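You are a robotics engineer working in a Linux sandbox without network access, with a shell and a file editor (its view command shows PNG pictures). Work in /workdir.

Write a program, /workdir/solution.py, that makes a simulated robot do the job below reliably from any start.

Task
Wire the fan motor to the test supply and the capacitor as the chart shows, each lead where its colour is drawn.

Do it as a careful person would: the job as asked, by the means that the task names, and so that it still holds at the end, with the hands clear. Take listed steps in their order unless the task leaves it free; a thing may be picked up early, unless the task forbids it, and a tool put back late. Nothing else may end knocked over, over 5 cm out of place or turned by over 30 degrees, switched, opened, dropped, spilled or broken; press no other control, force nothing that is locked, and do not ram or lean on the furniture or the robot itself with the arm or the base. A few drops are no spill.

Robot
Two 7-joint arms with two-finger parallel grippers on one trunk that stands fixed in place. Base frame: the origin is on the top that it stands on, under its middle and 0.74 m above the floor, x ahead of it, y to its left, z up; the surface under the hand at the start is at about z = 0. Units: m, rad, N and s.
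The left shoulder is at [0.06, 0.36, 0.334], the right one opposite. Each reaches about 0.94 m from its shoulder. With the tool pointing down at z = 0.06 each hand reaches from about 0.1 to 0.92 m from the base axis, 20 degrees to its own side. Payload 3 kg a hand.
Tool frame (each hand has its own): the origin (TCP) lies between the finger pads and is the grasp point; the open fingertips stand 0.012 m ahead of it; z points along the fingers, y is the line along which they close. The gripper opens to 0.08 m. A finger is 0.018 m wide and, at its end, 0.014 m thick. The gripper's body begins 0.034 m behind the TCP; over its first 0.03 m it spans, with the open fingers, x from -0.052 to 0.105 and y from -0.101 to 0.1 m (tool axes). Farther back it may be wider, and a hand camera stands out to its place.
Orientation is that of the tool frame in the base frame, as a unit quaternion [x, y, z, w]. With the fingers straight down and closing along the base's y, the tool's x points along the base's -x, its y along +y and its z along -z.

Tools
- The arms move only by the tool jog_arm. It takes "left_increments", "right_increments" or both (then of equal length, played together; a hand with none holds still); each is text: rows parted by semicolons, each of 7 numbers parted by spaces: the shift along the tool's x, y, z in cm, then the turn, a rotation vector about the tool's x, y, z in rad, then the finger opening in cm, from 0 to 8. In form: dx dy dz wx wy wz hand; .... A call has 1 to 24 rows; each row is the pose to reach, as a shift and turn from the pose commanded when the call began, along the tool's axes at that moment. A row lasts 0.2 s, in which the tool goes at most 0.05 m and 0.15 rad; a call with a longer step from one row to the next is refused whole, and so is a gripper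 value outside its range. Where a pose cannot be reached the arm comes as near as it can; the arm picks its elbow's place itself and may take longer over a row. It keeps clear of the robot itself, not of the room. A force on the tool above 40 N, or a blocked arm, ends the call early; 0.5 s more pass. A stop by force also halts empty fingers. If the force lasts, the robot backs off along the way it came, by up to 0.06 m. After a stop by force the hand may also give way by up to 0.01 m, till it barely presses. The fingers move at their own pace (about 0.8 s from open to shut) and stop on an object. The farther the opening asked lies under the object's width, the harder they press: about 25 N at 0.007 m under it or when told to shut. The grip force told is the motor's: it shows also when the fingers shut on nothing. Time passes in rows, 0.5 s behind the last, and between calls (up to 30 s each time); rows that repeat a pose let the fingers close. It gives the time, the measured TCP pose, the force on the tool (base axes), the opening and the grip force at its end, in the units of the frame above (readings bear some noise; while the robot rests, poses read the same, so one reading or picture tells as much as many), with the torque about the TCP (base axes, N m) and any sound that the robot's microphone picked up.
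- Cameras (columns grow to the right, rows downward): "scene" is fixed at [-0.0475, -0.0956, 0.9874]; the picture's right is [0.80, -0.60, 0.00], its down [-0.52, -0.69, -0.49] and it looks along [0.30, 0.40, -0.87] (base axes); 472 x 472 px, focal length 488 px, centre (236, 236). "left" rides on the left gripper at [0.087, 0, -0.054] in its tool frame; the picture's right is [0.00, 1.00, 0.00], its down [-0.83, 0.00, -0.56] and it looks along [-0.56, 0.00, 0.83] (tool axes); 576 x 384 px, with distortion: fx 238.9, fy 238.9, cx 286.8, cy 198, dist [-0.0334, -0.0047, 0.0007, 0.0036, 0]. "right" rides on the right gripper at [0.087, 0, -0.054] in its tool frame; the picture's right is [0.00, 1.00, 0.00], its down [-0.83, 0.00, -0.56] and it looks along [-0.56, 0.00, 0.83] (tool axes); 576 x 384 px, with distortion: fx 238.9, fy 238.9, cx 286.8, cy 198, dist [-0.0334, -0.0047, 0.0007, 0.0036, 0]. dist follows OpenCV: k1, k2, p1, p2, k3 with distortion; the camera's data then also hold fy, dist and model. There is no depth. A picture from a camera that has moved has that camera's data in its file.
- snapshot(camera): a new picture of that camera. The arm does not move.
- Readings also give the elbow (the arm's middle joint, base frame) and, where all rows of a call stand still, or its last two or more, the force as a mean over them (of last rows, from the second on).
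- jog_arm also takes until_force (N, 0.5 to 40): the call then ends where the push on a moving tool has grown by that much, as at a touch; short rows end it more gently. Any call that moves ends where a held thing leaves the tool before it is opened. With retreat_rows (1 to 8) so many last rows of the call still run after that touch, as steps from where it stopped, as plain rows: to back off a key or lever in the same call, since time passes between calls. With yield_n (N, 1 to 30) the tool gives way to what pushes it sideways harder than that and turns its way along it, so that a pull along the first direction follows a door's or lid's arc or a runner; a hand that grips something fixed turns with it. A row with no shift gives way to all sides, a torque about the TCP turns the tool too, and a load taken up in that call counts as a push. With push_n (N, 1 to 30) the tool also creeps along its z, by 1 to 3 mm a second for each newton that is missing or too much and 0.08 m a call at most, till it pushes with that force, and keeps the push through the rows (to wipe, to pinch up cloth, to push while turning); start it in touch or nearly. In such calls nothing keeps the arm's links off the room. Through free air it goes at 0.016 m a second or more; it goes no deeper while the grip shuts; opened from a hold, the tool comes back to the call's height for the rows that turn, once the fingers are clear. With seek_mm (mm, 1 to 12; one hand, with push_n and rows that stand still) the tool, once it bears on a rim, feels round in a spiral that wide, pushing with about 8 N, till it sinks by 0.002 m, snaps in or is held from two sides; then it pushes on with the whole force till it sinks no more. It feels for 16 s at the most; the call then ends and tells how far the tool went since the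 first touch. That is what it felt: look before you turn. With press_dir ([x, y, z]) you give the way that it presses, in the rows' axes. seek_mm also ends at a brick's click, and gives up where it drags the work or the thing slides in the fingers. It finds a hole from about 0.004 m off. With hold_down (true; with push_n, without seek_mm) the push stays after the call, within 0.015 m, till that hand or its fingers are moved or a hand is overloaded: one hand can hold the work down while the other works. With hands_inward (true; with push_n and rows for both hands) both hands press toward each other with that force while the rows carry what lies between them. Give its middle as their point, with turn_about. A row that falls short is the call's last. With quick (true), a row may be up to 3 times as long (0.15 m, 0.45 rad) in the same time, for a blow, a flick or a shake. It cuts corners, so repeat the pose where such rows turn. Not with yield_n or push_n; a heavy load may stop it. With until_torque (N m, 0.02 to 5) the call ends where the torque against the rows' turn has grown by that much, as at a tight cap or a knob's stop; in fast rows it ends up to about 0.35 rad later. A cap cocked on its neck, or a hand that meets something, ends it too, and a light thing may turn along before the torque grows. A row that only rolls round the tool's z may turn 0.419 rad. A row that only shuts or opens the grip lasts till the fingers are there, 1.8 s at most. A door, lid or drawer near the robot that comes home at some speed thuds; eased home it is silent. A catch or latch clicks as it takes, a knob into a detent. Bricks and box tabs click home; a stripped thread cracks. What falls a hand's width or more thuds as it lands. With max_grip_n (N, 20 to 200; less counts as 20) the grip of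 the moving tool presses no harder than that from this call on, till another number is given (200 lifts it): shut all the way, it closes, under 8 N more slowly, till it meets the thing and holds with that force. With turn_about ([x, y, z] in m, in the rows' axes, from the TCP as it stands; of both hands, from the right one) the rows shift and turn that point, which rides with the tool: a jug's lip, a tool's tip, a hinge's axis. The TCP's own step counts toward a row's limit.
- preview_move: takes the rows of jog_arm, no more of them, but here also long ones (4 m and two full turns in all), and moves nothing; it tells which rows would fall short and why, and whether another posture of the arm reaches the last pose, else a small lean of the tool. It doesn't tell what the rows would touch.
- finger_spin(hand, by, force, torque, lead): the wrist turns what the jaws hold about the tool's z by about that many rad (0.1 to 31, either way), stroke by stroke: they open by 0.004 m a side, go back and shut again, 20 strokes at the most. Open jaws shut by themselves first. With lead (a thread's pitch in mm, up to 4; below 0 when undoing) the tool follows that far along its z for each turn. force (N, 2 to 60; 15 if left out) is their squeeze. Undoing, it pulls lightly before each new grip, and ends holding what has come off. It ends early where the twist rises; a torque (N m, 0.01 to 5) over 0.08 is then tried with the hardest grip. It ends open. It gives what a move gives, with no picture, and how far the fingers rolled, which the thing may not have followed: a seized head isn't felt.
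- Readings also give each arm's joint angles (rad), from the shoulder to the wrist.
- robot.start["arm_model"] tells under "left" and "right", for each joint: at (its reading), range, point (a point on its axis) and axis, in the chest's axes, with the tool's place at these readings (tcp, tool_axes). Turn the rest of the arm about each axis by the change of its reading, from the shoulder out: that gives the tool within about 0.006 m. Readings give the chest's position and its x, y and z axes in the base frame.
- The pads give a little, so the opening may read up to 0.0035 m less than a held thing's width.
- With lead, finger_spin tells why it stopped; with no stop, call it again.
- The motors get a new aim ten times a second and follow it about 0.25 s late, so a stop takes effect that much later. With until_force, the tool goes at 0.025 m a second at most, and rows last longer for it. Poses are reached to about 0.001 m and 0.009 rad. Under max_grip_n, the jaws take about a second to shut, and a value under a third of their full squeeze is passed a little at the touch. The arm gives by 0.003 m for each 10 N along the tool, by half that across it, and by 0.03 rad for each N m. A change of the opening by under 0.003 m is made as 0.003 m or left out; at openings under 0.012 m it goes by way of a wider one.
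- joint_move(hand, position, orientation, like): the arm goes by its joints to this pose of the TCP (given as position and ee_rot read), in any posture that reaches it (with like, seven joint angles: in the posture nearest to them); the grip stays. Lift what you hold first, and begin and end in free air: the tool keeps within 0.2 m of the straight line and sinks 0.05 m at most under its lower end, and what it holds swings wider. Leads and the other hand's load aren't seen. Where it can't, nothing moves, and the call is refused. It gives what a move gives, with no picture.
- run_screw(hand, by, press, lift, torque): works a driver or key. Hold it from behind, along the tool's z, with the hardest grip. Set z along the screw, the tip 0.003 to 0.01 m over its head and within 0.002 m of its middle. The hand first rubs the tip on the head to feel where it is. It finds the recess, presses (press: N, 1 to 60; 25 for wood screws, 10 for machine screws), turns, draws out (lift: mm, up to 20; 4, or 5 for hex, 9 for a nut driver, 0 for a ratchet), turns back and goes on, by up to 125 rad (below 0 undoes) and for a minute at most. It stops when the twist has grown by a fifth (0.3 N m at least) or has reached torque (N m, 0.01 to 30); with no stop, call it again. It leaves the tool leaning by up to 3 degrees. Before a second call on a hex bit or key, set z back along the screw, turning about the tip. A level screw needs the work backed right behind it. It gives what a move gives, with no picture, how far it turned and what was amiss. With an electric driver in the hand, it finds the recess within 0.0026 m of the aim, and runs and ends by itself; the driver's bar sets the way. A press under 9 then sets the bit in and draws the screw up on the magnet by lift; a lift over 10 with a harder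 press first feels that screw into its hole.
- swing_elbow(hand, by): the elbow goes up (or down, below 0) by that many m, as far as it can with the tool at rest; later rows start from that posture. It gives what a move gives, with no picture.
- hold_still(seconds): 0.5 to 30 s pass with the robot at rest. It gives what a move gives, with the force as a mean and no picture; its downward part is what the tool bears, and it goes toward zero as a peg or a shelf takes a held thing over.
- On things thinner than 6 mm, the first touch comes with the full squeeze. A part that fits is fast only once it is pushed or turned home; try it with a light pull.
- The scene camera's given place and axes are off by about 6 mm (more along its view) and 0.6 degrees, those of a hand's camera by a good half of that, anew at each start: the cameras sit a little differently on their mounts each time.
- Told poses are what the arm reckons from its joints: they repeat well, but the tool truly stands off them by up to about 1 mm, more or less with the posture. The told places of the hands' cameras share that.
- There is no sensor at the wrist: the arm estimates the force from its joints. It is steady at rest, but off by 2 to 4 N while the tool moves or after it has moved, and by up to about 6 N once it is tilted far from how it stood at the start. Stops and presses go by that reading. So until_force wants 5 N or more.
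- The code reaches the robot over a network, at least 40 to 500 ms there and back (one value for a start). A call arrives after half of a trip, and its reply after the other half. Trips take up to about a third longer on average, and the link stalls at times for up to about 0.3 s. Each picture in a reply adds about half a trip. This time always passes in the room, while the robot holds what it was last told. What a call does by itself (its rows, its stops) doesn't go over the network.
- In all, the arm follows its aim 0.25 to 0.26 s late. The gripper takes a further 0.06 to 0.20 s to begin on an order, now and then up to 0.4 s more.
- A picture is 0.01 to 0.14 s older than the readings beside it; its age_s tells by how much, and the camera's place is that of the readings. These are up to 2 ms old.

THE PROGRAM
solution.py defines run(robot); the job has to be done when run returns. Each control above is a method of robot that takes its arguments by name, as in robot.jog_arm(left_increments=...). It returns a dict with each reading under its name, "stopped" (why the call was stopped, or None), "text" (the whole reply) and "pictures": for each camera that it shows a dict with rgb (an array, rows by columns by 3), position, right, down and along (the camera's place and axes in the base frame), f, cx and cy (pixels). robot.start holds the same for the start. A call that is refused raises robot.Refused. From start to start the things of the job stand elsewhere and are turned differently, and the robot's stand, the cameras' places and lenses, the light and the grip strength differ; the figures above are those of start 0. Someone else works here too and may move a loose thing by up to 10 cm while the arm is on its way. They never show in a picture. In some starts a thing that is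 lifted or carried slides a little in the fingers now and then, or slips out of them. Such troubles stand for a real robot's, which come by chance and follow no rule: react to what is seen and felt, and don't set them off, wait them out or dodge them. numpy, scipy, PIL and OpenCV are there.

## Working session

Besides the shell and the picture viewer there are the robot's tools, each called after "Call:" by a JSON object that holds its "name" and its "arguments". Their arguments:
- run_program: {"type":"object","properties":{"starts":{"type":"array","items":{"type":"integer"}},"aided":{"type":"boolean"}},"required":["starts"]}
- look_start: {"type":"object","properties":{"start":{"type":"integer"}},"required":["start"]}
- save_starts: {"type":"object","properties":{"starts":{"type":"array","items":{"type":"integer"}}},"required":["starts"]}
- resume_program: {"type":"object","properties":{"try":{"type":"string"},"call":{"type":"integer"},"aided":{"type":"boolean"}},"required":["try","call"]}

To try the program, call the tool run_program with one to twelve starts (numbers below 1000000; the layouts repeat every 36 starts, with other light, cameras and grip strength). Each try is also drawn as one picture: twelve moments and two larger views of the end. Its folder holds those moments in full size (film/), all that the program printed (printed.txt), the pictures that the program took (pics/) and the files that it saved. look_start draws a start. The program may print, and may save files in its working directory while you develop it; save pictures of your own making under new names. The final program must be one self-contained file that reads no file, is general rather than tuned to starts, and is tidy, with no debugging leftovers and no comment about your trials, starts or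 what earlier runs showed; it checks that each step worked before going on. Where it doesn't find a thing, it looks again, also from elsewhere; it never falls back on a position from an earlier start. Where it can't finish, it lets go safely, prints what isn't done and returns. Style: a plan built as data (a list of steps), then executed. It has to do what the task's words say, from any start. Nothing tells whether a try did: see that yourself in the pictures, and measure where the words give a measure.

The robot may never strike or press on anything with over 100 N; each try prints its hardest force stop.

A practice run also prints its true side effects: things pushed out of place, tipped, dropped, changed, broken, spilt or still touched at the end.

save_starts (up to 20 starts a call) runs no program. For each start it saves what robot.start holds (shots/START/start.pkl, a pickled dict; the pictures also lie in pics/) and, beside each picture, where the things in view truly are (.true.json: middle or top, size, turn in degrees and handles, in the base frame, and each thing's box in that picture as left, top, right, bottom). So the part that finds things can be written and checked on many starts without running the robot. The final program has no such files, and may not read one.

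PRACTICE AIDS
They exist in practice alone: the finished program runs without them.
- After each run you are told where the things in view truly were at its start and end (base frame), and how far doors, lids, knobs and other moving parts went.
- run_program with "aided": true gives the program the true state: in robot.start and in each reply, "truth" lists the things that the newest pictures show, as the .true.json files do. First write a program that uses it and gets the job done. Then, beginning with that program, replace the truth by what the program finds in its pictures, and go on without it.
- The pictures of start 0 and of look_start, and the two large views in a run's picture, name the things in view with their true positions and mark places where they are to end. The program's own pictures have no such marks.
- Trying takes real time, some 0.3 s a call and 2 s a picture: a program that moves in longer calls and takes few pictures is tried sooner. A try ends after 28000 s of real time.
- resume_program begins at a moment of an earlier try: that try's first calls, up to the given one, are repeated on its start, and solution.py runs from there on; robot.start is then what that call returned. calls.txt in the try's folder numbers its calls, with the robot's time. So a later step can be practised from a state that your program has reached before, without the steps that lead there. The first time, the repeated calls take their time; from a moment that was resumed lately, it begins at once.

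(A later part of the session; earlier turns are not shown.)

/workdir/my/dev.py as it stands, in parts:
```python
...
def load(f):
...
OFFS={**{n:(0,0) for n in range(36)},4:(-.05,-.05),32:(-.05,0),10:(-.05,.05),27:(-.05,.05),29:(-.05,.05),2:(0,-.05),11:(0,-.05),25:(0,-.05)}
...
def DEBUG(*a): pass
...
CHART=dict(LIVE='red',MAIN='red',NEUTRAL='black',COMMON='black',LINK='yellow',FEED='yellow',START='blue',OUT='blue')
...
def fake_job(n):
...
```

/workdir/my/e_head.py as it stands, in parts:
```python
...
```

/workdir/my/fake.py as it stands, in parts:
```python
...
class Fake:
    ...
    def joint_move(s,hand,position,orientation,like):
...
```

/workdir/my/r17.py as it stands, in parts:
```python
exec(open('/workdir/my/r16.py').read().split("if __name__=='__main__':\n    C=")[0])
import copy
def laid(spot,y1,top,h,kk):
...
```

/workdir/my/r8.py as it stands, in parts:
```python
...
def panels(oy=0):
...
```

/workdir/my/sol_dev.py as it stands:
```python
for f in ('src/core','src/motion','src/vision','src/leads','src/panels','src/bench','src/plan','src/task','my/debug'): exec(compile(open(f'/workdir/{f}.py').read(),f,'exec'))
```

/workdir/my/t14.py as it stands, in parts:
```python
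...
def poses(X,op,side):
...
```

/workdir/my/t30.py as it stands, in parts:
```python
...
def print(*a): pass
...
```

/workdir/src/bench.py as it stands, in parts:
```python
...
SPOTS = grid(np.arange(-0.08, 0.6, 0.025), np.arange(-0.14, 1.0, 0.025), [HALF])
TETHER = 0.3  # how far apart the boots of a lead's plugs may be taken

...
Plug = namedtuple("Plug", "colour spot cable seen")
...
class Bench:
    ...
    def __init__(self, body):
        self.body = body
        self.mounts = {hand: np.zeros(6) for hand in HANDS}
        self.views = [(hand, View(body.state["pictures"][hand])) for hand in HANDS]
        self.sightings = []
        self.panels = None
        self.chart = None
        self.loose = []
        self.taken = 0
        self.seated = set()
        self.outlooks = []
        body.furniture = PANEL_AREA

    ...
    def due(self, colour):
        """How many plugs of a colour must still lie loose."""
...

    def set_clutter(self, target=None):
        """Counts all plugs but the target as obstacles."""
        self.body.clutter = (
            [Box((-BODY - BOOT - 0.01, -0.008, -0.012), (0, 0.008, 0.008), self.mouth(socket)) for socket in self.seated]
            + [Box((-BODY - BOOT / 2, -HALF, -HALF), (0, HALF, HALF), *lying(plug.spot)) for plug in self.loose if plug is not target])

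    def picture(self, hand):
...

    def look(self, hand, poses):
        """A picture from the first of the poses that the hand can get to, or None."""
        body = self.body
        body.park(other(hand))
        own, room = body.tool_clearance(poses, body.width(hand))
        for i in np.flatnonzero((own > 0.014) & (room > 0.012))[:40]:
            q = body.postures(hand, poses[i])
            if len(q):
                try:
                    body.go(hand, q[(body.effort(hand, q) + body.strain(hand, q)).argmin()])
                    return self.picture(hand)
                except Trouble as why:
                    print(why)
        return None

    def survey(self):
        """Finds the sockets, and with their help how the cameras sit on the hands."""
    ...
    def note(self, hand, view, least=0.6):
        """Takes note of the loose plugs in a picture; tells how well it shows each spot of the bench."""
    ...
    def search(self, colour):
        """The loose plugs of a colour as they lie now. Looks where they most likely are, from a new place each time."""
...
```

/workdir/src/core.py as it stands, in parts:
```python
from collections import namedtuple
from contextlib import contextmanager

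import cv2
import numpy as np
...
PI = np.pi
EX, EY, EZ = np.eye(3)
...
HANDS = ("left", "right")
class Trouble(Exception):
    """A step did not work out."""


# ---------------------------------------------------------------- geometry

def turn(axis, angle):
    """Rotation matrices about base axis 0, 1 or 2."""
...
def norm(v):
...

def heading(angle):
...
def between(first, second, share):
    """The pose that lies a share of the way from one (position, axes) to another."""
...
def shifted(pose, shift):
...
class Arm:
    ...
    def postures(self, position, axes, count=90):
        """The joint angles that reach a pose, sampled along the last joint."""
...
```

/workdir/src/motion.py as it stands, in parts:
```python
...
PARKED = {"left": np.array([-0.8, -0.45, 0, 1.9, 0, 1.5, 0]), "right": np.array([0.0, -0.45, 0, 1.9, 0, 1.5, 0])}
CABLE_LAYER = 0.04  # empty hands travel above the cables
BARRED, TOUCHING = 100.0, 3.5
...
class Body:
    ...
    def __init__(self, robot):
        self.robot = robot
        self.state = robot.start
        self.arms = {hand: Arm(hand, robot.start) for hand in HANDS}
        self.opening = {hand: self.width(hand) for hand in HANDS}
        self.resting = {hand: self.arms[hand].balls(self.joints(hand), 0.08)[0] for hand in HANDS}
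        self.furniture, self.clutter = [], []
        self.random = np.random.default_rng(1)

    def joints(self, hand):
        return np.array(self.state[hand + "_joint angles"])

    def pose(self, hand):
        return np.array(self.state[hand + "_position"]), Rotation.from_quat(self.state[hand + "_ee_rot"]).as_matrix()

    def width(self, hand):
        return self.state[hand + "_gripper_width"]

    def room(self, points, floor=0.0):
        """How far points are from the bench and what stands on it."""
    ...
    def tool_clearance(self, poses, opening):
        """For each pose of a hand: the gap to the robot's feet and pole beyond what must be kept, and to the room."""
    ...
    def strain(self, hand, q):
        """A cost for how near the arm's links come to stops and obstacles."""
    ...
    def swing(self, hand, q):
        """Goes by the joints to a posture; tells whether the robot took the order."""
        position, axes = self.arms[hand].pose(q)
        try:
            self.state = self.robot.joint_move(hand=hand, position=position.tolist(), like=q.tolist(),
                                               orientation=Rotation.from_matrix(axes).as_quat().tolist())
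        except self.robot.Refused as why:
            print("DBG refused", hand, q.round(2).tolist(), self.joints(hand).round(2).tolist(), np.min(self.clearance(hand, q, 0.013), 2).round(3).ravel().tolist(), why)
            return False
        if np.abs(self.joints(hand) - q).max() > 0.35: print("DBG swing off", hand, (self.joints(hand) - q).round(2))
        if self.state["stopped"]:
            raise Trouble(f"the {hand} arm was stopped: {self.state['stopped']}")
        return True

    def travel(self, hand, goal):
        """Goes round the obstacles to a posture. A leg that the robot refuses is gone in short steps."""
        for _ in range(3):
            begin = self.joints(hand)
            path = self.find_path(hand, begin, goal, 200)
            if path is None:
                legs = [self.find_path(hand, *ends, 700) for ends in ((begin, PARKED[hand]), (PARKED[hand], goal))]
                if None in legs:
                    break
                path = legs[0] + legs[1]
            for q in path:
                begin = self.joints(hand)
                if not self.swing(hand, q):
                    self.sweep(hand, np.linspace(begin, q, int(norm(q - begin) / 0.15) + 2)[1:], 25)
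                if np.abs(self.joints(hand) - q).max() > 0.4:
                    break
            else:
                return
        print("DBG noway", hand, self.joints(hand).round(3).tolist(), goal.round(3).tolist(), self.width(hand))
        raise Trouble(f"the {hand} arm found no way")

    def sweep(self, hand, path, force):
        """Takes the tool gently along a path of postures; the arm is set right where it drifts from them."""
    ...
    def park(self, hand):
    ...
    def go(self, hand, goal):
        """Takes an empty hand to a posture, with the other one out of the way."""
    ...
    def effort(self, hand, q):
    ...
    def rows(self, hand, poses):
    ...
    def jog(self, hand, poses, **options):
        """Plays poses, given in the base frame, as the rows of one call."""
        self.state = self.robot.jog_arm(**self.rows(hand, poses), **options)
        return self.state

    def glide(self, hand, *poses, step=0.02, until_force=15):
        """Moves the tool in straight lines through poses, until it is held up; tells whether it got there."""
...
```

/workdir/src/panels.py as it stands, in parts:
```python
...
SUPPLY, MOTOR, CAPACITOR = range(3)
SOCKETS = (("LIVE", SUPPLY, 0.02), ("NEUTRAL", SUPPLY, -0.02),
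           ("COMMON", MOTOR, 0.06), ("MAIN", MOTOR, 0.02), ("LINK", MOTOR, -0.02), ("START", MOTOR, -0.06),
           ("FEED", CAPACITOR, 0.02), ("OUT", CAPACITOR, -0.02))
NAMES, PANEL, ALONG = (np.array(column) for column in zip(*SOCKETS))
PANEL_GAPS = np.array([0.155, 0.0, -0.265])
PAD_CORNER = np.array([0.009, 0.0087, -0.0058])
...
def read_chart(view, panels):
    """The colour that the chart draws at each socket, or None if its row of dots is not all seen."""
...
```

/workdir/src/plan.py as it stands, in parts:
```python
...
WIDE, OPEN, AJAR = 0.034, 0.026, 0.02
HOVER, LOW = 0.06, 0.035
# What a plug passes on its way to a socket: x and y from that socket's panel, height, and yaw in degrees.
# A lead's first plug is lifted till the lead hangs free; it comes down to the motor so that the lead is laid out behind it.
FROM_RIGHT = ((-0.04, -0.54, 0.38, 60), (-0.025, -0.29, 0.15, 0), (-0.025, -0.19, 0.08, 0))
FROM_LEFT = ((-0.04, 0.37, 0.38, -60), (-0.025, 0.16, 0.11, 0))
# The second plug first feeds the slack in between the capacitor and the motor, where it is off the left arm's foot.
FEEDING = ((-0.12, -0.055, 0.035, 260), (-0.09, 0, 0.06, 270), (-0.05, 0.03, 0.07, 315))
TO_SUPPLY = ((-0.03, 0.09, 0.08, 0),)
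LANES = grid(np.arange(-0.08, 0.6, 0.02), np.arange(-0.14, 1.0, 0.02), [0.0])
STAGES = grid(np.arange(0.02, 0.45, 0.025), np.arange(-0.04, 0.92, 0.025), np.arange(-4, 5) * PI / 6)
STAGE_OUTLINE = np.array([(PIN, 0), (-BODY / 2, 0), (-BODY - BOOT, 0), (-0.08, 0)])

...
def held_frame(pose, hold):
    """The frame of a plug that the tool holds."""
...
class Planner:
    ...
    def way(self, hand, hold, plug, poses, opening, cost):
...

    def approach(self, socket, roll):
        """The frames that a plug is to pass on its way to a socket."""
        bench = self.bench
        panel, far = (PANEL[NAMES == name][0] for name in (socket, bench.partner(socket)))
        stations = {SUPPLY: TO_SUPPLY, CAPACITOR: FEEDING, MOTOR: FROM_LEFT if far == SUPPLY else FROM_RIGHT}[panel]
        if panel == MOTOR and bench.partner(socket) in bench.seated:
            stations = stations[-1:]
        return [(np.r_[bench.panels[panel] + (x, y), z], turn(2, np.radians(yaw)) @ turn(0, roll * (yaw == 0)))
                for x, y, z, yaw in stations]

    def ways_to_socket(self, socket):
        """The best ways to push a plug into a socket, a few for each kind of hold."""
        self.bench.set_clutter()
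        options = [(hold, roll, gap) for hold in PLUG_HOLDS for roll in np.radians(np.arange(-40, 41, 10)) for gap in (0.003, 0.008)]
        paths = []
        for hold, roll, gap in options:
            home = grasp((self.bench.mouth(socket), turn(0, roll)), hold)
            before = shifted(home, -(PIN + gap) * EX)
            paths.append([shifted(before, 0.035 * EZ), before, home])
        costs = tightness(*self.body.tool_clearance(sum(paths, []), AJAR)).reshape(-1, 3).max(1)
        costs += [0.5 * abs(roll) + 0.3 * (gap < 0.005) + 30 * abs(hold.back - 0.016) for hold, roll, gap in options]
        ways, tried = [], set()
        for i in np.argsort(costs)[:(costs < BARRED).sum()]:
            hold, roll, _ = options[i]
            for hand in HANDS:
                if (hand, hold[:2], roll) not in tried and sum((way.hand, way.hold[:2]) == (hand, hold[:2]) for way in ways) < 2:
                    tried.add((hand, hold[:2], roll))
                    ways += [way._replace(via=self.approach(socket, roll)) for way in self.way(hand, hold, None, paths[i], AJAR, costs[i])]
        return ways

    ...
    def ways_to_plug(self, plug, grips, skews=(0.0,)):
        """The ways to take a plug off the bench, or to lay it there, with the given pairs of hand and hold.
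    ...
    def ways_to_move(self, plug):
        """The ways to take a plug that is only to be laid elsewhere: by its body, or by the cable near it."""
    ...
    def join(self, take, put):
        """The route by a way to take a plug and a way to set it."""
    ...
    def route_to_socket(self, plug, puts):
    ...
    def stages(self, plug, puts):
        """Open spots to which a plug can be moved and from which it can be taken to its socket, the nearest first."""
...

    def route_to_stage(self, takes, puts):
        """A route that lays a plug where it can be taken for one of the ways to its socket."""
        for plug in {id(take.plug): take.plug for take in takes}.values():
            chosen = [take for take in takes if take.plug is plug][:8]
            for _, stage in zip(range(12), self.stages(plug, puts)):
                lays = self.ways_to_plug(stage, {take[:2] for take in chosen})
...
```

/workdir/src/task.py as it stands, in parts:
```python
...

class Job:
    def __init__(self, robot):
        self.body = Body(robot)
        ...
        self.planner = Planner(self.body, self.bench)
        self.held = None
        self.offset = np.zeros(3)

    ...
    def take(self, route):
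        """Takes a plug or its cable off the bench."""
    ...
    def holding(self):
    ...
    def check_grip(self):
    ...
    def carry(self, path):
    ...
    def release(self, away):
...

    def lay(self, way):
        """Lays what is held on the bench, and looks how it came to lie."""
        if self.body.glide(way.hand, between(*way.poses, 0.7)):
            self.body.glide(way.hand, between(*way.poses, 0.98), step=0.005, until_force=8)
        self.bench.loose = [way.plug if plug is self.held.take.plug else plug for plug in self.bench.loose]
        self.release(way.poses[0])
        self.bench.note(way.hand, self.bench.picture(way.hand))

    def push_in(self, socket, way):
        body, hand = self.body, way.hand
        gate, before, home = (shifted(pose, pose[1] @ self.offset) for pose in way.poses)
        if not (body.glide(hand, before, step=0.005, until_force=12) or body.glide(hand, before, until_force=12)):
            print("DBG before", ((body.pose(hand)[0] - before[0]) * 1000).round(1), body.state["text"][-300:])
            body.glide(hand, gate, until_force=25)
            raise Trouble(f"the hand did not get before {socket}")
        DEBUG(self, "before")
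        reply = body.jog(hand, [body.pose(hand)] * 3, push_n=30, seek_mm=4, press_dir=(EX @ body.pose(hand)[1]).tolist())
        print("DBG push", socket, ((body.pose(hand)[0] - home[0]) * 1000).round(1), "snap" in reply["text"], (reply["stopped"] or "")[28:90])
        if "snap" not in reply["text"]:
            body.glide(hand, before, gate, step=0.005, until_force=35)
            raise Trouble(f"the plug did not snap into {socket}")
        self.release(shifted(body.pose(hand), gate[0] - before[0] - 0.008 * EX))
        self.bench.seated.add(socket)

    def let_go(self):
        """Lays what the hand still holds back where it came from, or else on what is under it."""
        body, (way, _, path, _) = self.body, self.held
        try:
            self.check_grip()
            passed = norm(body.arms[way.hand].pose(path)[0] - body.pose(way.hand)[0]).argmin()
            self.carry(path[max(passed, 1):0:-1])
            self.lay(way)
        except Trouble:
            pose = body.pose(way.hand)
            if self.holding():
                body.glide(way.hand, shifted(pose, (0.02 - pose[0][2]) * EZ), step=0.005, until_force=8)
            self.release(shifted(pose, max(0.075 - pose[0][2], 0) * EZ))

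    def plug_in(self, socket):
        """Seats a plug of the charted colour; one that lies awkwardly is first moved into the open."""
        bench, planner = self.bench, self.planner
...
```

```bash
cd /workdir && cat runs/02[0-2]*/log.txt | grep -o "Stopped.*\|stopped: .*\|STOP.*\|False [A-Z].*\|True [A-Z].*" | sed 's/[-0-9.]\+/N/g' | cut -c1-260 | sort | uniq -c | sort -rn | head -20; grep -h "DBG sweep" runs/02[0-2]*/log.txt | grep -v "None$" | sed 's/.*\] //; s/[-0-9.]\+/N/g' | cut -c1-260 | sort | uniq -c | sort -rn | head; grep -h "DBG push" runs/02[0-2]*/log.txt | cut -c1-150 | head -40
```

```text
    818 stopped: stopped (left hand): the force on the tool passed its limit at N N (the readings are from after the stop); the commanded pose is now the measured one
      2 stopped: stopped (left hand): the arm was blocked (arm near the robot's body); the commanded pose is now the measured one
      4 stopped in row N (left hand): the force on the tool changed by as much as was asked; the commanded pose now lies on the row's line, as far along as the tool got
      2 stopped in row N (left hand): the arm was blocked (arm near the robot's body); the commanded pose is now the measured one
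DBG push FEED [ 1.6 -0.7  0.2] True ): it sank and bears again, or is held from two sides; the com
DBG push OUT [-4.9 -0.9  1.7] False ): it sank and bears again, or is held from two sides; the com
DBG push OUT [-4.9 -1.   0.6] False : it sank and bears again, or is held from two sides; the comm
DBG push OUT [-5.8 -1.3  1.4] False ): it sank and bears again, or is held from two sides; the com
DBG push OUT [-5.4 -0.6  0.8] False ): it sank and bears again, or is held from two sides; the com
DBG push NEUTRAL [-2.  -0.2  0.3] True : it sank and bears again, or is held from two sides; the comm
DBG push COMMON [-3.   0.   0.5] True : it sank and bears again, or is held from two sides; the comm
DBG push LIVE [-2.5  0.   0.3] True : it sank and bears again, or is held from two sides; the comm
DBG push MAIN [-0.1 -0.1  0.2] True : it sank and bears again, or is held from two sides; the comm
DBG push FEED [-0.2 -0.5  0.5] True : it sank and bears again, or is held from two sides; the comm
DBG push OUT [-0.4 -0.8  0.8] True : it sank and bears again, or is held from two sides; the comm
DBG push START [-4.4 -0.8  0.5] True : it sank and bears again, or is held from two sides; the comm
DBG push NEUTRAL [-1.4 -0.8  1.5] True : it sank and bears again, or is held from two sides; the comm
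DBG push COMMON [-2.2 -0.5  0.6] True : it sank and bears again, or is held from two sides; the comm
DBG push FEED [ 3.  -0.9  0.2] True ): it sank and bears again, or is held from two sides; the com
DBG push LINK [ 1.3 -0.8 -0.4] True : it sank and bears again, or is held from two sides; the comm
DBG push OUT [-1.2 -1.3  0.2] True ): it sank and bears again, or is held from two sides; the com
DBG push NEUTRAL [-2.1 -1.1  0.6] True : it sank and bears again, or is held from two sides; the comm
DBG push COMMON [-2.5 -0.9  0.3] True : it sank and bears again, or is held from two sides; the comm
DBG push LIVE [-1.3 -0.3  0.3] True : it sank and bears again, or is held from two sides; the comm
DBG push MAIN [-0.7 -1.3  0.5] True : it sank and bears again, or is held from two sides; the comm
DBG push FEED [-7.7 -0.4  1. ] True ): it sank and bears again, or is held from two sides; the com
DBG push LINK [-1.3  0.4  0.7] True : it sank and bears again, or is held from two sides; the comm
DBG push OUT [-1.5  0.2  0.3] True : it sank and bears again, or is held from two sides; the comm
DBG push NEUTRAL [-1.7  0.7  0.5] True : it sank and bears again, or is held from two sides; the comm
DBG push COMMON [-1.5 -0.2  0.8] True : it sank and bears again, or is held from two sides; the comm
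DBG push LIVE [-1.5  0.5  0.4] True : it sank and bears again, or is held from two sides; the comm
DBG push MAIN [-7.2  0.1  1.6] True : it sank and bears again, or is held from two sides; the comm
DBG push FEED [-0.5 -0.4  0.3] True : it sank and bears again, or is held from two sides; the comm
DBG push LINK [4.4 0.3 1.8] True : the force on the tool passed its limit at 61 N (the readings
DBG push OUT [-2.9 -0.1  0.3] True : it sank and bears again, or is held from two sides; the comm
DBG push START [-2.7  0.1 -1.2] True : it sank and bears again, or is held from two sides; the comm
DBG push NEUTRAL [-1.2  0.6  0.4] True : it sank and bears again, or is held from two sides; the comm
DBG push COMMON [-2.3  0.4  1. ] True : it sank and bears again, or is held from two sides; the comm
DBG push LIVE [-1.4  0.5  0.5] True : it sank and bears again, or is held from two sides; the comm
DBG push MAIN [-5.6  0.5  0.8] True : it sank and bears again, or is held from two sides; the comm
DBG push FEED [0.3 0.  0.6] True : it sank and bears again, or is held from two sides; the comm
DBG push LINK [-0.8 -0.4  0.3] True : it sank and bears again, or is held from two sides; the comm
DBG push OUT [-1.6  0.7  0.5] True : it sank and bears again, or is held from two sides; the comm
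DBG push START [ 1.1 -0.6 -0.3] True : the force on the tool passed its limit at 90 N (the readings
```

```bash
cd /workdir && python - <<'E'
import cv2,numpy as np
ims=[cv2.imread(f) for f in ('shots/16/pics/000_scene.png','shots/16/pics/000_right.png')]
a=cv2.resize(ims[0],(708,708),interpolation=cv2.INTER_CUBIC); b=cv2.resize(ims[1],(1062,708),interpolation=cv2.INTER_CUBIC)
cv2.imwrite('my/z.png',np.hstack([a,b]))
E
python -c "
import json
for f in ('scene','right','left'):
  for t in json.load(open(f'/workdir/shots/16/pics/000_{f}.true.json'))['things']:
    if 'plug' not in t['name']: print(f,{k:v for k,v in t.items() if k!='box'})
" | cut -c1-200
```

```text
scene {'name': 'black patch lead', 'centre': [0.086, 0.771, 0.003], 'corners': [[0.084, 0.685, 0.007], [0.134, 0.699, 0.007], [0.091, 0.834, 0.002], [0.048, 0.822, 0.002]], 'top_z': 0.007}
scene {'name': 'red patch lead', 'centre': [0.163, 0.825, 0.003], 'corners': [[0.179, 0.74, 0.007], [0.225, 0.766, 0.007], [0.153, 0.888, 0.002], [0.114, 0.866, 0.002]], 'top_z': 0.007}
scene {'name': 'yellow patch lead', 'centre': [0.148, 0.112, 0.003], 'corners': [[0.167, 0.053, 0.004], [0.202, 0.08, 0.005], [0.124, 0.189, 0.007], [0.077, 0.166, 0.007]], 'top_z': 0.007}
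scene {'name': 'blue patch lead', 'centre': [0.232, 0.051, 0.003], 'corners': [[0.239, -0.012, 0.002], [0.278, 0.008, 0.002], [0.218, 0.136, 0.007], [0.172, 0.113, 0.007]], 'top_z': 0.007}
right {'name': 'black patch lead', 'centre': [0.086, 0.771, 0.003], 'corners': [[0.084, 0.685, 0.007], [0.134, 0.699, 0.007], [0.091, 0.834, 0.002], [0.048, 0.822, 0.002]], 'top_z': 0.007}
right {'name': 'red patch lead', 'centre': [0.163, 0.825, 0.003], 'corners': [[0.179, 0.74, 0.007], [0.225, 0.766, 0.007], [0.153, 0.888, 0.002], [0.114, 0.866, 0.002]], 'top_z': 0.007}
right {'name': 'yellow patch lead', 'centre': [0.148, 0.112, 0.003], 'corners': [[0.167, 0.053, 0.004], [0.202, 0.08, 0.005], [0.124, 0.189, 0.007], [0.077, 0.166, 0.007]], 'top_z': 0.007}
right {'name': 'blue patch lead', 'centre': [0.232, 0.051, 0.003], 'corners': [[0.239, -0.012, 0.002], [0.278, 0.008, 0.002], [0.218, 0.136, 0.007], [0.172, 0.113, 0.007]], 'top_z': 0.007}
left {'name': 'black patch lead', 'centre': [0.086, 0.771, 0.003], 'corners': [[0.084, 0.685, 0.007], [0.134, 0.699, 0.007], [0.091, 0.834, 0.002], [0.048, 0.822, 0.002]], 'top_z': 0.007}
left {'name': 'red patch lead', 'centre': [0.163, 0.825, 0.003], 'corners': [[0.179, 0.74, 0.007], [0.225, 0.766, 0.007], [0.153, 0.888, 0.002], [0.114, 0.866, 0.002]], 'top_z': 0.007}
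left {'name': 'yellow patch lead', 'centre': [0.148, 0.112, 0.003], 'corners': [[0.167, 0.053, 0.004], [0.202, 0.08, 0.005], [0.124, 0.189, 0.007], [0.077, 0.166, 0.007]], 'top_z': 0.007}
left {'name': 'blue patch lead', 'centre': [0.232, 0.051, 0.003], 'corners': [[0.239, -0.012, 0.002], [0.278, 0.008, 0.002], [0.218, 0.136, 0.007], [0.172, 0.113, 0.007]], 'top_z': 0.007}
```

View /workdir/my/z.png

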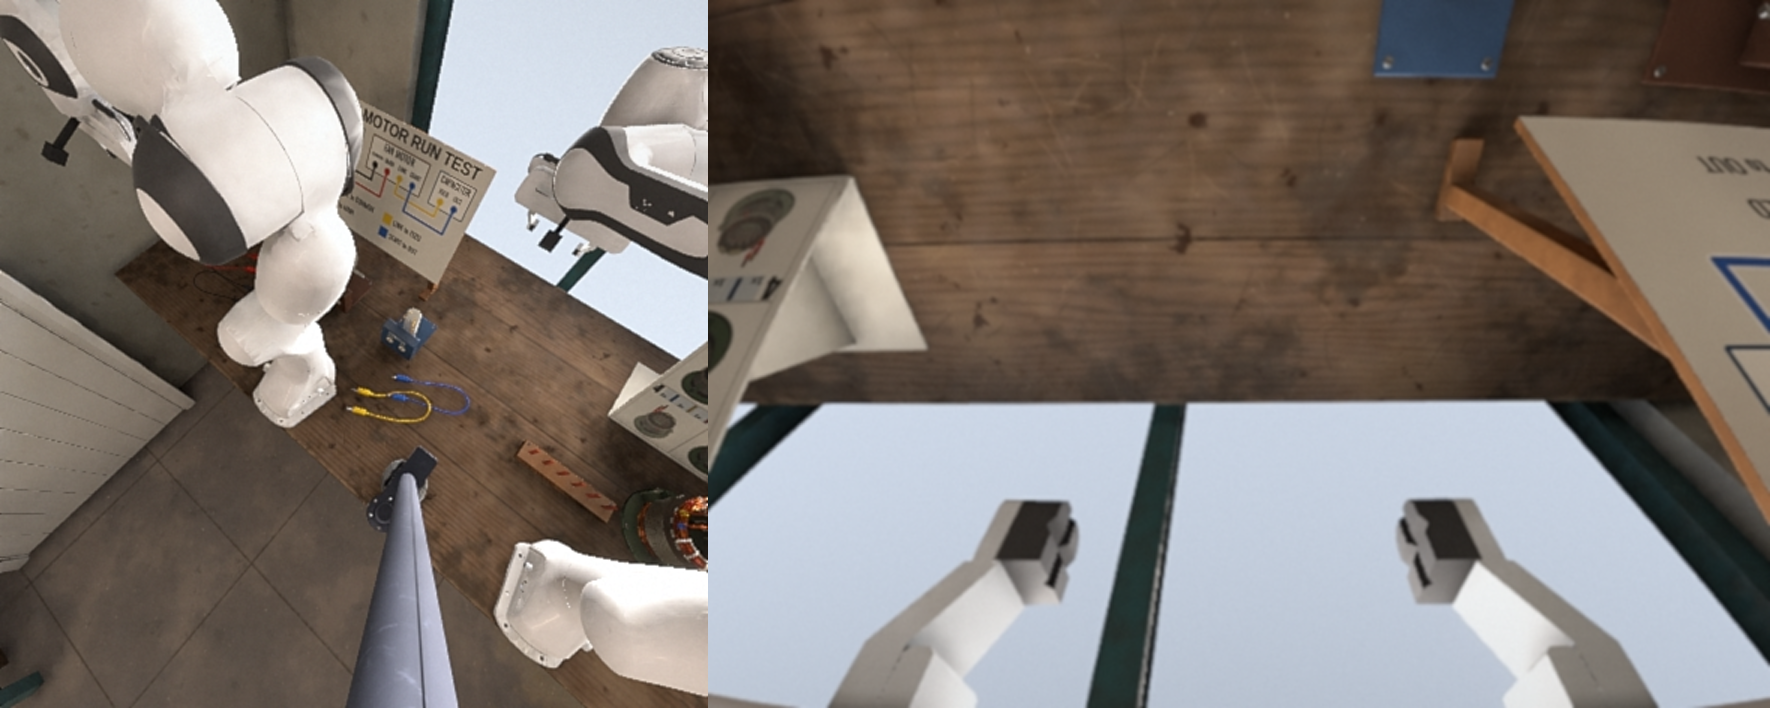

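```bash
cd /workdir && python - <<'E'
p='/workdir/src/plan.py'; s=open(p).read()
s=s.replace("FROM_RIGHT = ((-0.04, -0.54, 0.38, 60)","FROM_RIGHT = ((-0.04, -0.52, HANGING, 60)").replace("FROM_LEFT = ((-0.04, 0.37, 0.38, -60)","FROM_LEFT = ((-0.04, 0.37, HANGING, -60)")
s=s.replace("HOVER, LOW = 0.06, 0.035","HOVER, LOW, HANGING = 0.06, 0.035, 0.38")
s=s.replace('''TO_SUPPLY = ((-0.03, 0.09, 0.08, 0),)
''','''TO_SUPPLY = ((-0.03, 0.09, 0.08, 0),)
# Beside which panel a lead is put aside: where it is lifted to, and where its plug is laid.
ASIDE = {CAPACITOR: ((0.09, -0.25, HANGING, 60), (0.22, -0.11, HALF, 60)), SUPPLY: ((0.09, 0.22, HANGING, -60), (0.23, 0.14, HALF, -60))}
''')
a=s.index('    def approach'); b=s.index('    def ways_to_socket')
s=s[:a]+'''    def station(self, panel, x, y, z, yaw, roll=0.0):
        return np.r_[self.bench.panels[panel] + (x, y), z], turn(2, np.radians(yaw)) @ turn(0, roll * (yaw == 0))

    def approach(self, socket, roll):
        """The frames that a plug is to pass on its way to a socket."""
        panel, partner = PANEL_OF[socket], self.bench.partner(socket)
        stations = {SUPPLY: TO_SUPPLY, CAPACITOR: FEEDING, MOTOR: FROM_LEFT if PANEL_OF[partner] == SUPPLY else FROM_RIGHT}[panel]
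        if panel == MOTOR and partner in self.bench.seated:
            stations = stations[-1:]
        return [self.station(panel, *station, roll) for station in stations]

'''+s[b:]
a=s.index('    def route_to_stage')
s=s[:a]+'''    def route_to_stage(self, plug, puts):
        """A route that lays a plug where it can be taken for one of the ways to its socket."""
        takes = self.ways_to_move(plug)[:8]
        for _, stage in zip(range(12 * bool(takes)), self.stages(plug, puts)):
            lays = self.ways_to_plug(stage, {take[:2] for take in takes})
            if lays and self.route(self.ways_to_plug(stage, {put[:2] for put in puts}), puts, 2):
                route = self.route(takes, lays, 3)
                if route:
                    return route
        return None

    def route_aside(self, plug, panel):
        """A route that takes a whole lead out of the way."""
        takes = self.ways_to_move(plug)[:12]
        lifted, (x, y, _, yaw) = ASIDE[panel]
        spot = np.r_[self.bench.panels[panel] + (x, y), np.radians(yaw)]
        lays = self.ways_to_plug(plug._replace(spot=spot, cable=plug.cable[:0]), {take[:2] for take in takes})
        return self.route(takes, [lay._replace(via=[self.station(panel, *lifted)]) for lay in lays])
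'''
open(p,'w').write(s)
p='/workdir/src/panels.py'; s=open(p).read()
s=s.replace('''PANEL_GAPS =''','''PANEL_OF = {name: panel for name, panel, _ in SOCKETS}
PANEL_GAPS =''')
open(p,'w').write(s)
p='/workdir/src/core.py'; s=open(p).read()
s=s.replace('''    """A step did not work out."""
''','''    """A step did not work out."""


class Stuck(Exception):
    """It is not safe to go on."""
''')
open(p,'w').write(s)
p='/workdir/src/bench.py'; s=open(p).read()
s=s.replace('''        self.taken = 0
''','''        self.taken = 0
        self.moved = {}
''')
s=s.replace('''    def set_clutter(''','''    def leads_the_way(self, plug):
        """Whether this is the plug for the motor: the one from which its lead curled to the left before it was moved."""
        mates = [mate.spot for mate in self.plugs(plug.colour) if mate is not plug]
        if plug.colour not in self.moved:
            return (np.reshape(mates or plug.cable, (-1, 3)) - plug.spot).sum(0) @ heading(plug.spot[2] + PI / 2) > 0
        spot, leading = self.moved[plug.colour]
        return leading == (norm((plug.spot - spot)[:2]) < min([norm((mate - spot)[:2]) for mate in mates] or [0.08]))

    def set_clutter(''')
s=s.replace("TETHER = 0.3  #","TETHER = 0.31  #")
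open(p,'w').write(s)
p='/workdir/src/motion.py'; s=open(p).read()
s=s.replace("CABLE_LAYER = 0.04","CABLE_LAYER = 0.055")
s=s.replace('''        self.random = np.random.default_rng(1)
''','''        self.random = np.random.default_rng(1)
        self.knocks, self.wary = 0, False

    def heed(self, reply):
        """Takes in the robot's reply to a move. After a knock the arm feels its way, and after a few it stops for good."""
        self.state = reply
        if "passed its limit" in (reply["stopped"] or ""):
            print("DBG KNOCK", reply["stopped"][:90], reply["left_position"], reply["right_position"])
            self.knocks, self.wary = self.knocks + 1, True
            if self.knocks > 4:
                raise Stuck("the arm keeps running into something")
''')
s=s.replace('''            self.state = self.robot.joint_move(hand=hand, position=position.tolist(), like=q.tolist(),
                                               orientation=Rotation.from_matrix(axes).as_quat().tolist())''','''            self.heed(self.robot.joint_move(hand=hand, position=position.tolist(), like=q.tolist(),
                                            orientation=Rotation.from_matrix(axes).as_quat().tolist()))''')
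s=s.replace('''                if not self.swing(hand, q):
                    self.sweep(hand, np.linspace(begin, q, int(norm(q - begin) / 0.15) + 2)[1:], 25)
                if np.abs(self.joints(hand) - q).max() > 0.4:
                    break
            else:
                return
''','''                if self.wary or not self.swing(hand, q):
                    self.sweep(hand, np.linspace(begin, q, int(norm(q - begin) / 0.15) + 2)[1:], 20)
                if np.abs(self.joints(hand) - q).max() > 0.4:
                    break
            else:
                self.wary = False
                return
''')
s=s.replace('''        self.state = self.robot.jog_arm(**self.rows(hand, poses), **options)
        return self.state''','''        try:
            self.heed(self.robot.jog_arm(**self.rows(hand, poses), **options))
        except self.robot.Refused as why:
            raise Trouble(f"a move of the {hand} hand was refused: {why}") from why
        return self.state''')
open(p,'w').write(s)
p='/workdir/src/bench.py'; s=open(p).read()
s=s.replace('''        own, room = body.tool_clearance(poses, body.width(hand))
        for i in np.flatnonzero((own > 0.014) & (room > 0.012))[:40]:
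            q = body.postures(hand, poses[i])
            if len(q):
                try:
                    body.go(hand, q[(body.effort(hand, q) + body.strain(hand, q)).argmin()])
                    return self.picture(hand)
                except Trouble as why:
                    print(why)
        return None''','''        own, room = body.tool_clearance(poses, body.width(hand))
        choices = (body.postures(hand, poses[i]) for i in np.flatnonzero((own > 0.014) & (room > 0.012))[:40])
        for q in islice(filter(len, choices), 4):
            try:
                body.go(hand, q[(body.effort(hand, q) + body.strain(hand, q)).argmin()])
                return self.picture(hand)
            except Trouble as why:
                print(why)
        return None''')
open(p,'w').write(s)
p='/workdir/src/core.py'; s=open(p).read()
s=s.replace("from contextlib import contextmanager\n","from contextlib import contextmanager\nfrom itertools import islice\n"); open(p,'w').write(s)
p='/workdir/src/plan.py'; s=open(p).read()
s=s.replace("for _, stage in zip(range(12 * bool(takes)), self.stages(plug, puts)):","for stage in islice(self.stages(plug, puts), 12 if takes else 0):"); open(p,'w').write(s)

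p='/workdir/src/task.py'; s=open(p).read()
s=s.replace('''class Job:
''','''Step = namedtuple("Step", "action socket")
TRIES = 10


class Job:
''')
a=s.index('    def lay(self')
s=s[:a]+'''    def lay(self, way):
        """Lays what is held on the bench, and looks how it came to lie."""
        bench, plug = self.bench, self.held.take.plug
        if self.body.glide(way.hand, between(*way.poses, 0.7)):
            self.body.glide(way.hand, between(*way.poses, 0.98), step=0.005, until_force=10)
        bench.moved[plug.colour] = way.plug.spot, self.leading
        bench.loose = [known for known in bench.loose if known is not plug] + [way.plug]
        self.release(way.poses[0])
        bench.note(way.hand, bench.picture(way.hand))

    def push_in(self, socket, way):
        """Feels for the socket's hole with a light push, then pushes the plug home."""
        body, hand = self.body, way.hand
        gate, before, home = (shifted(pose, pose[1] @ self.offset) for pose in way.poses)
        if not (body.glide(hand, before, step=0.005, until_force=12) or body.glide(hand, before, until_force=12)):
            print("DBG before", ((body.pose(hand)[0] - before[0]) * 1000).round(1), body.state["text"][-300:])
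            body.glide(hand, gate, until_force=25)
            raise Trouble(f"the hand did not get before {socket}")
        DEBUG(self, "before")
        heard = body.jog(hand, [body.pose(hand)] * 3, push_n=12, seek_mm=4, press_dir=(EX @ body.pose(hand)[1]).tolist())["text"]
        print("DBG seek", socket, ((body.pose(hand)[0] - home[0]) * 1000).round(1), "snap" in heard, body.state[hand + "_ft_force"], (body.state["stopped"] or "")[28:70])
        body.glide(hand, shifted(body.pose(hand), ((home[0] - body.pose(hand)[0])[0] + 0.011) * EX), step=0.002, until_force=28)
        heard += body.state["text"]
        print("DBG push", socket, ((body.pose(hand)[0] - home[0]) * 1000).round(1), "snap" in heard, body.state[hand + "_ft_force"], (body.state["stopped"] or "")[28:70])
        if "snap" not in heard:
            body.glide(hand, before, gate, step=0.005, until_force=35)
            raise Trouble(f"the plug did not snap into {socket}")
        self.bench.seated.add(socket)
        body.glide(hand, shifted(body.pose(hand), -0.002 * EX))
        self.release(shifted(body.pose(hand), gate[0] - before[0] - 0.008 * EX))

    def let_go(self):
        """Lays what the hand still holds back where it came from, or else on what is under it."""
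        body, (way, _, path, _) = self.body, self.held
        try:
            self.check_grip()
            passed = norm(body.arms[way.hand].pose(path)[0] - body.pose(way.hand)[0]).argmin()
            self.carry(path[max(passed, 1):0:-1])
            self.lay(way)
        except Trouble:
            pose = body.pose(way.hand)
            if self.holding():
                body.glide(way.hand, shifted(pose, (0.02 - pose[0][2]) * EZ), step=0.005, until_force=10)
            self.release(shifted(pose, max(0.075 - pose[0][2], 0) * EZ))

    def move(self, route, socket=None):
        """Takes a plug along a route; a pose at which that goes wrong is shunned from then on."""
        bench, plug = self.bench, route.take.plug
        at_stake, self.leading = route.take, bench.leads_the_way(plug)
        try:
            self.take(route)
            at_stake = route.put
            if route.put.via:
                bench.loose = [known for known in bench.loose if known.colour != plug.colour]
            self.carry(route.path[1:])
            if route.put.plug:
                self.lay(route.put)
            else:
                self.push_in(socket, route.put)
        except Trouble:
            self.planner.failures.append(at_stake.poses[-1])
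            if self.held:
                self.let_go()
            raise

    def loose_plugs(self, socket):
        """The plugs that may go into a socket, the one that should first."""
        return sorted(self.bench.search(self.bench.chart[socket]), key=self.bench.leads_the_way, reverse=True)

    def put_aside(self, socket):
        """Gets this socket's lead off the strip before the panels, where another lead is to be laid out first."""
        plugs = self.loose_plugs(socket)
        face = self.bench.panels[MOTOR, 0]
        if all(plug.spot[0] > face - 0.02 and (plug.cable[:, 0] > face - 0.08).all() for plug in plugs):
            return True
        routes = (self.planner.route_aside(plug, PANEL_OF[self.bench.partner(socket)]) for plug in plugs)
        route = next(filter(None, routes), None)
        if route:
            self.move(route)
        return True

    def plug_in(self, socket):
        """Seats a plug of the charted colour; one that lies awkwardly is first moved into the open."""
        bench, planner = self.bench, self.planner
        plugs, puts = self.loose_plugs(socket), planner.ways_to_socket(socket)
        if not puts:
            raise Trouble(f"no hand can get at {socket}")
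        fit = bench.due(plugs[0].colour) == 1 or bench.leads_the_way(plugs[0]) or len(planner.failures) > 3
        route = planner.route_to_socket(plugs[0], puts) if fit else None
        route = route or next(filter(None, (planner.route_to_stage(plug, puts) for plug in plugs)), None)
        if not route:
            bench.taken += 1
            raise Trouble(f"there is no way to take the {plugs[0].colour} lead to {socket}")
        self.move(route, socket)
        return socket in bench.seated

    def work_off(self, step):
        self.planner.failures = []
        for _ in range(TRIES):
            try:
                if step.action(self, step.socket):
                    return
            except Trouble as why:
                print(why)


def make_plan(bench):
    """Lead by lead, the motor's end first; of two leads on one side the later one is put aside before."""
    plan = []
    for first, second in (("LINK", "START"), ("COMMON", "MAIN")):
        plan.append(Step(Job.put_aside, second))
        plan += [Step(Job.plug_in, end) for socket in (first, second) for end in (socket, bench.partner(socket))]
    return plan


def run(robot):
    job = Job(robot)
    try:
        job.bench.survey()
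        job.bench.read_chart()
        DEBUG(job, "survey")
        for step in make_plan(job.bench):
            job.work_off(step)
        for hand in HANDS:
            job.body.park(hand)
    except (Trouble, Stuck) as why:
        print(why)
    DEBUG(job, "end")
'''
s=s.replace("        self.held = None\n        self.offset","        self.held, self.leading = None, False\n        self.offset")
open(p,'w').write(s)
E
cat > my/t30.py <<'E'
exec(open('/workdir/my/dev.py').read())
from multiprocessing import Pool
import builtins
def print(*a): pass
def desc(r): 
    h=r.take.hold; roll=np.degrees(Rotation.from_matrix(held_frame(r.put.poses[-1],h)[1]).as_rotvec()[0])
    return f"{r.take.hand[0]}{h.flip}/{np.degrees(h.pitch):.0f}"+(f"/{roll:.0f}" if not r.put.plug else '')+('c' if h.site else 's' if r.take.opening==WIDE else '')+f":{r.cost:.0f}"
def best(j,H,s):
    pl=j.planner; puts=pl.ways_to_socket(s)
    if not puts: return 'NOPUT'
    r=pl.route_to_socket(H,puts)
    if r: return desc(r)
    r=pl.route_to_stage(H,puts); return 'STAGE '+desc(r) if r else 'NONE'
def one(n):
    j=fake_job(n); b=j.bench; pl=j.planner; out=[]; t=time.time(); hd=lambda s:sorted(b.plugs(CHART[s]),key=b.leads_the_way,reverse=True)
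    for pair in (('LINK','START'),('COMMON','MAIN')):
        P=hd(pair[1])
        if P and min(p.spot[0] for p in P)<b.panels[1,0]-.02:
            r=pl.route_aside(P[0],PANEL_OF[b.partner(pair[1])]); out.append('aside '+(desc(r) if r else 'NONE'))
            if r: H=r.put.plug; b.loose=[p for p in b.loose if p.colour!=H.colour]+[H,H._replace(spot=H.spot-.25*heading(H.spot[2]))]; b.moved[H.colour]=H.spot,True
        for s in pair:
            P=hd(s)
            if len(P)==2: out.append(f"{s[:3]} {best(j,P[0],s)}")
            b.loose=[p for p in b.loose if p.colour!=CHART[s]]; b.seated|={s,b.partner(s)}
    return f'{n} '+' | '.join(out)+f' {time.time()-t:.0f}s'
if __name__=='__main__':
    with Pool(2) as p:
        for o in p.imap(one,[int(a) for a in sys.argv[1:]] or range(36)): builtins.print(o,flush=True)
E
cat > my/t32.py <<'E'
exec(open('/workdir/my/t30.py').read().split("def one")[0])
def one(a):
    n,s,spot=a; j=fake_job(n); b=j.bench; order=['LINK','FEED','START','OUT','COMMON','NEUTRAL','MAIN','LIVE']; b.seated=set(order[:order.index(s)])
    H=Plug(CHART[s],np.r_[spot[:2],np.radians(spot[2])]+np.r_[OFFS[n],0],np.zeros((0,3)),0); b.loose=[H]; t=time.time()
    return f'{spot} {best(j,H,s)} {time.time()-t:.0f}s'
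if __name__=='__main__':
    with Pool(2) as p:
        for s,spots in (('FEED',[(.09,.15,255),(.12,.14,260),(.15,.13,270),(.18,.13,280)]),('OUT',[(.09,.12,255),(.12,.11,260),(.15,.1,270),(.18,.1,280)]),('NEUTRAL',[(.1,.85,100),(.17,.86,90),(.22,.85,70)]),('LIVE',[(.1,.82,100),(.17,.83,90),(.22,.82,70)])):
            builtins.print(s,' | '.join(p.map(one,[(int(sys.argv[1]),s,x) for x in spots])),flush=True)
E
export OMP_NUM_THREADS=1; time python my/t32.py 5; time python my/t30.py 0 1 2 16 33 19 12 35
```

```text
FEED (0.09, 0.15, 255) NONE 12s | (0.12, 0.14, 260) STAGE r0/-20:5 4s | (0.15, 0.13, 270) l0/10/10:9 3s | (0.18, 0.13, 280) STAGE r0/-20:4 7s
OUT (0.09, 0.12, 255) r1/6/30:6 3s | (0.12, 0.11, 260) r1/6/30:5 3s | (0.15, 0.1, 270) r1/12/20:5 3s | (0.18, 0.1, 280) r1/6/20:5 4s
NEUTRAL (0.1, 0.85, 100) l1/35/0:1 1s | (0.17, 0.86, 90) l1/35/0:1 1s | (0.22, 0.85, 70) l1/35/0:2 1s
LIVE (0.1, 0.82, 100) l1/20/-40:2 1s | (0.17, 0.83, 90) l1/20/-40:2 1s | (0.22, 0.82, 70) l1/20/-40:2 1s
0 aside NONE | LIN l1/20/-30:11 | STA NONE | MAI l0/10/-10:5 8s
1 LIN STAGE r0/20:4 | STA STAGE l1/20:4 | aside l0/20:1 | COM l1/20/-10:3 | MAI l0/18/-10:5 23s
2 aside l1/20:1 | STA r1/0/40:7 | COM l1/35/-20:5 6s
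16 aside l1/40s:5 | LIN l1/20/-20s:14 | STA l1/6/-10:10 | aside l1/20:1 | COM l1/20/-10:3 | MAI l0/18/-10:5 17s
33 aside l1/40:3 | STA l1/6/-10:9 | aside l1/40s:3 | COM l1/20/-10:3 | MAI l0/18/-10:5 8s
19 LIN STAGE r0/20:8 | STA l1/6/-10:10 | COM l1/35/-10:3 | MAI l0/10/-10:5 15s
12 LIN l0/10/-20:10 | STA l1/6/-10:10 | MAI l0/10/-10:5 11s
35 LIN STAGE l0/0c:7 | STA l1/6/-10:10 | COM l1/20/-10:3 | MAI l0/10/-10:5 14s
real	0m26.334s
user	0m43.413s
sys	0m1.587s

real	0m56.355s
user	1m37.640s
sys	0m1.160s
```

```bash
cd /workdir && cp my/sol_dev.py solution.py
```

```text
(no output)
```

Call:
{"name": "run_program", "arguments": {"starts": [8,5], "aided": true}}

```text
start 8: the program ran to its end; ended at 1836 s after 711 calls; force stops 0; side effects: rt yellow lead is still touched; picture: runs/037_start8/film.png
truly, at the start (base frame, m): black patch lead middle [0.199, 0.724, 0.003]; black plug middle [0.127, 0.636, 0.007], turned 154.0 degrees; black plug middle [0.173, 0.613, 0.007], turned 154.0 degrees; red patch lead middle [0.332, 0.898, 0.003]; red plug middle [0.311, 0.786, 0.007], turned -178.0 degrees; red plug middle [0.363, 0.788, 0.007], turned -178.0 degrees; yellow patch lead middle [0.241, -0.013, 0.003]; yellow plug middle [0.161, 0.067, 0.007], turned 32.0 degrees; yellow plug middle [0.205, 0.095, 0.007], turned 32.0 degrees; blue patch lead middle [0.368, -0.001, 0.003]; blue plug middle [0.329, 0.106, 0.007], turned 7.0 degrees; blue plug middle [0.381, 0.112, 0.007], turned 7.0 degrees
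truly, at the end (base frame, m): black patch lead middle [0.141, 0.585, 0.019]; black plug middle [0.248, 0.55, 0.042], turned -90.0 degrees; black plug middle [0.248, 0.625, 0.042], turned -90.0 degrees; red patch lead middle [0.144, 0.585, 0.023]; red plug middle [0.248, 0.51, 0.042], turned -90.0 degrees; red plug middle [0.248, 0.665, 0.042], turned -90.0 degrees; yellow patch lead middle [0.173, 0.352, 0.064]; yellow plug middle [0.248, 0.47, 0.042], turned -90.0 degrees; blue patch lead middle [0.24, 0.112, 0.008]; blue plug middle [0.209, -0.02, 0.009], turned 17.0 degrees
the left hand was held up on its way
the left hand was held up on its way
the left hand was held up on its way
the blue lead is not where it was
the left hand was held up on its way
the plug did not snap into OUT
the fingers do not hold the blue lead
the blue lead is not where it was
the fingers do not hold the blue lead
the fingers do not hold the blue lead
the fingers do not hold the blue lead
the fingers do not hold the blue lead
the fingers do not hold the blue lead
the blue lead is not where it was
the blue lead is not where it was

start 5: the program ran to its end; ended at 2036 s after 766 calls; force stops 1, the hardest at 60 N; side effects: none; picture: runs/037_start5/film.png
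truly, at the start (base frame, m): black patch lead middle [0.111, 0.849, 0.003]; black plug middle [0.102, 0.735, 0.007], turned -171.0 degrees; black plug middle [0.154, 0.744, 0.007], turned -171.0 degrees; red patch lead middle [0.399, 0.865, 0.003]; red plug middle [0.39, 0.751, 0.007], turned -171.0 degrees; red plug middle [0.442, 0.759, 0.007], turned -171.0 degrees; blue patch lead middle [0.264, -0.008, 0.003]; blue plug middle [0.3, 0.1, 0.007], turned -32.0 degrees; blue plug middle [0.344, 0.073, 0.007], turned -32.0 degrees
truly, at the end (base frame, m): black patch lead middle [0.141, 0.584, 0.019]; black plug middle [0.248, 0.55, 0.042], turned -90.0 degrees; black plug middle [0.248, 0.625, 0.042], turned -90.0 degrees; red patch lead middle [0.144, 0.586, 0.023]; red plug middle [0.248, 0.51, 0.042], turned -90.0 degrees; red plug middle [0.248, 0.665, 0.042], turned -90.0 degrees; yellow patch lead middle [0.172, 0.337, 0.02]; yellow plug middle [0.248, 0.47, 0.042], turned 90.0 degrees
the left hand was held up on its way
the left arm was stopped: stopped (left hand): the force on the tool passed its limit at 60 N (the readings are from after the stop); the commanded pose is now the measured one
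the left hand was held up on its way
the plug did not snap into FEED
there is no way to take the yellow lead to FEED
the plug did not snap into FEED
there is no way to take the yellow lead to FEED
there is no way to take the yellow lead to FEED
there is no way to take the yellow lead to FEED
the left hand was held up on its way
the left hand was held up on its way
the left hand was held up on its way
the plug did not snap into START
the left hand was held up on its way
the fingers do not hold the blue lead
the fingers do not hold the blue lead
the left hand was held up on its way
the fingers do not hold the blue lead
the fingers do not hold the blue lead
the fingers do not hold the blue lead
the plug did not snap into LIVE
```

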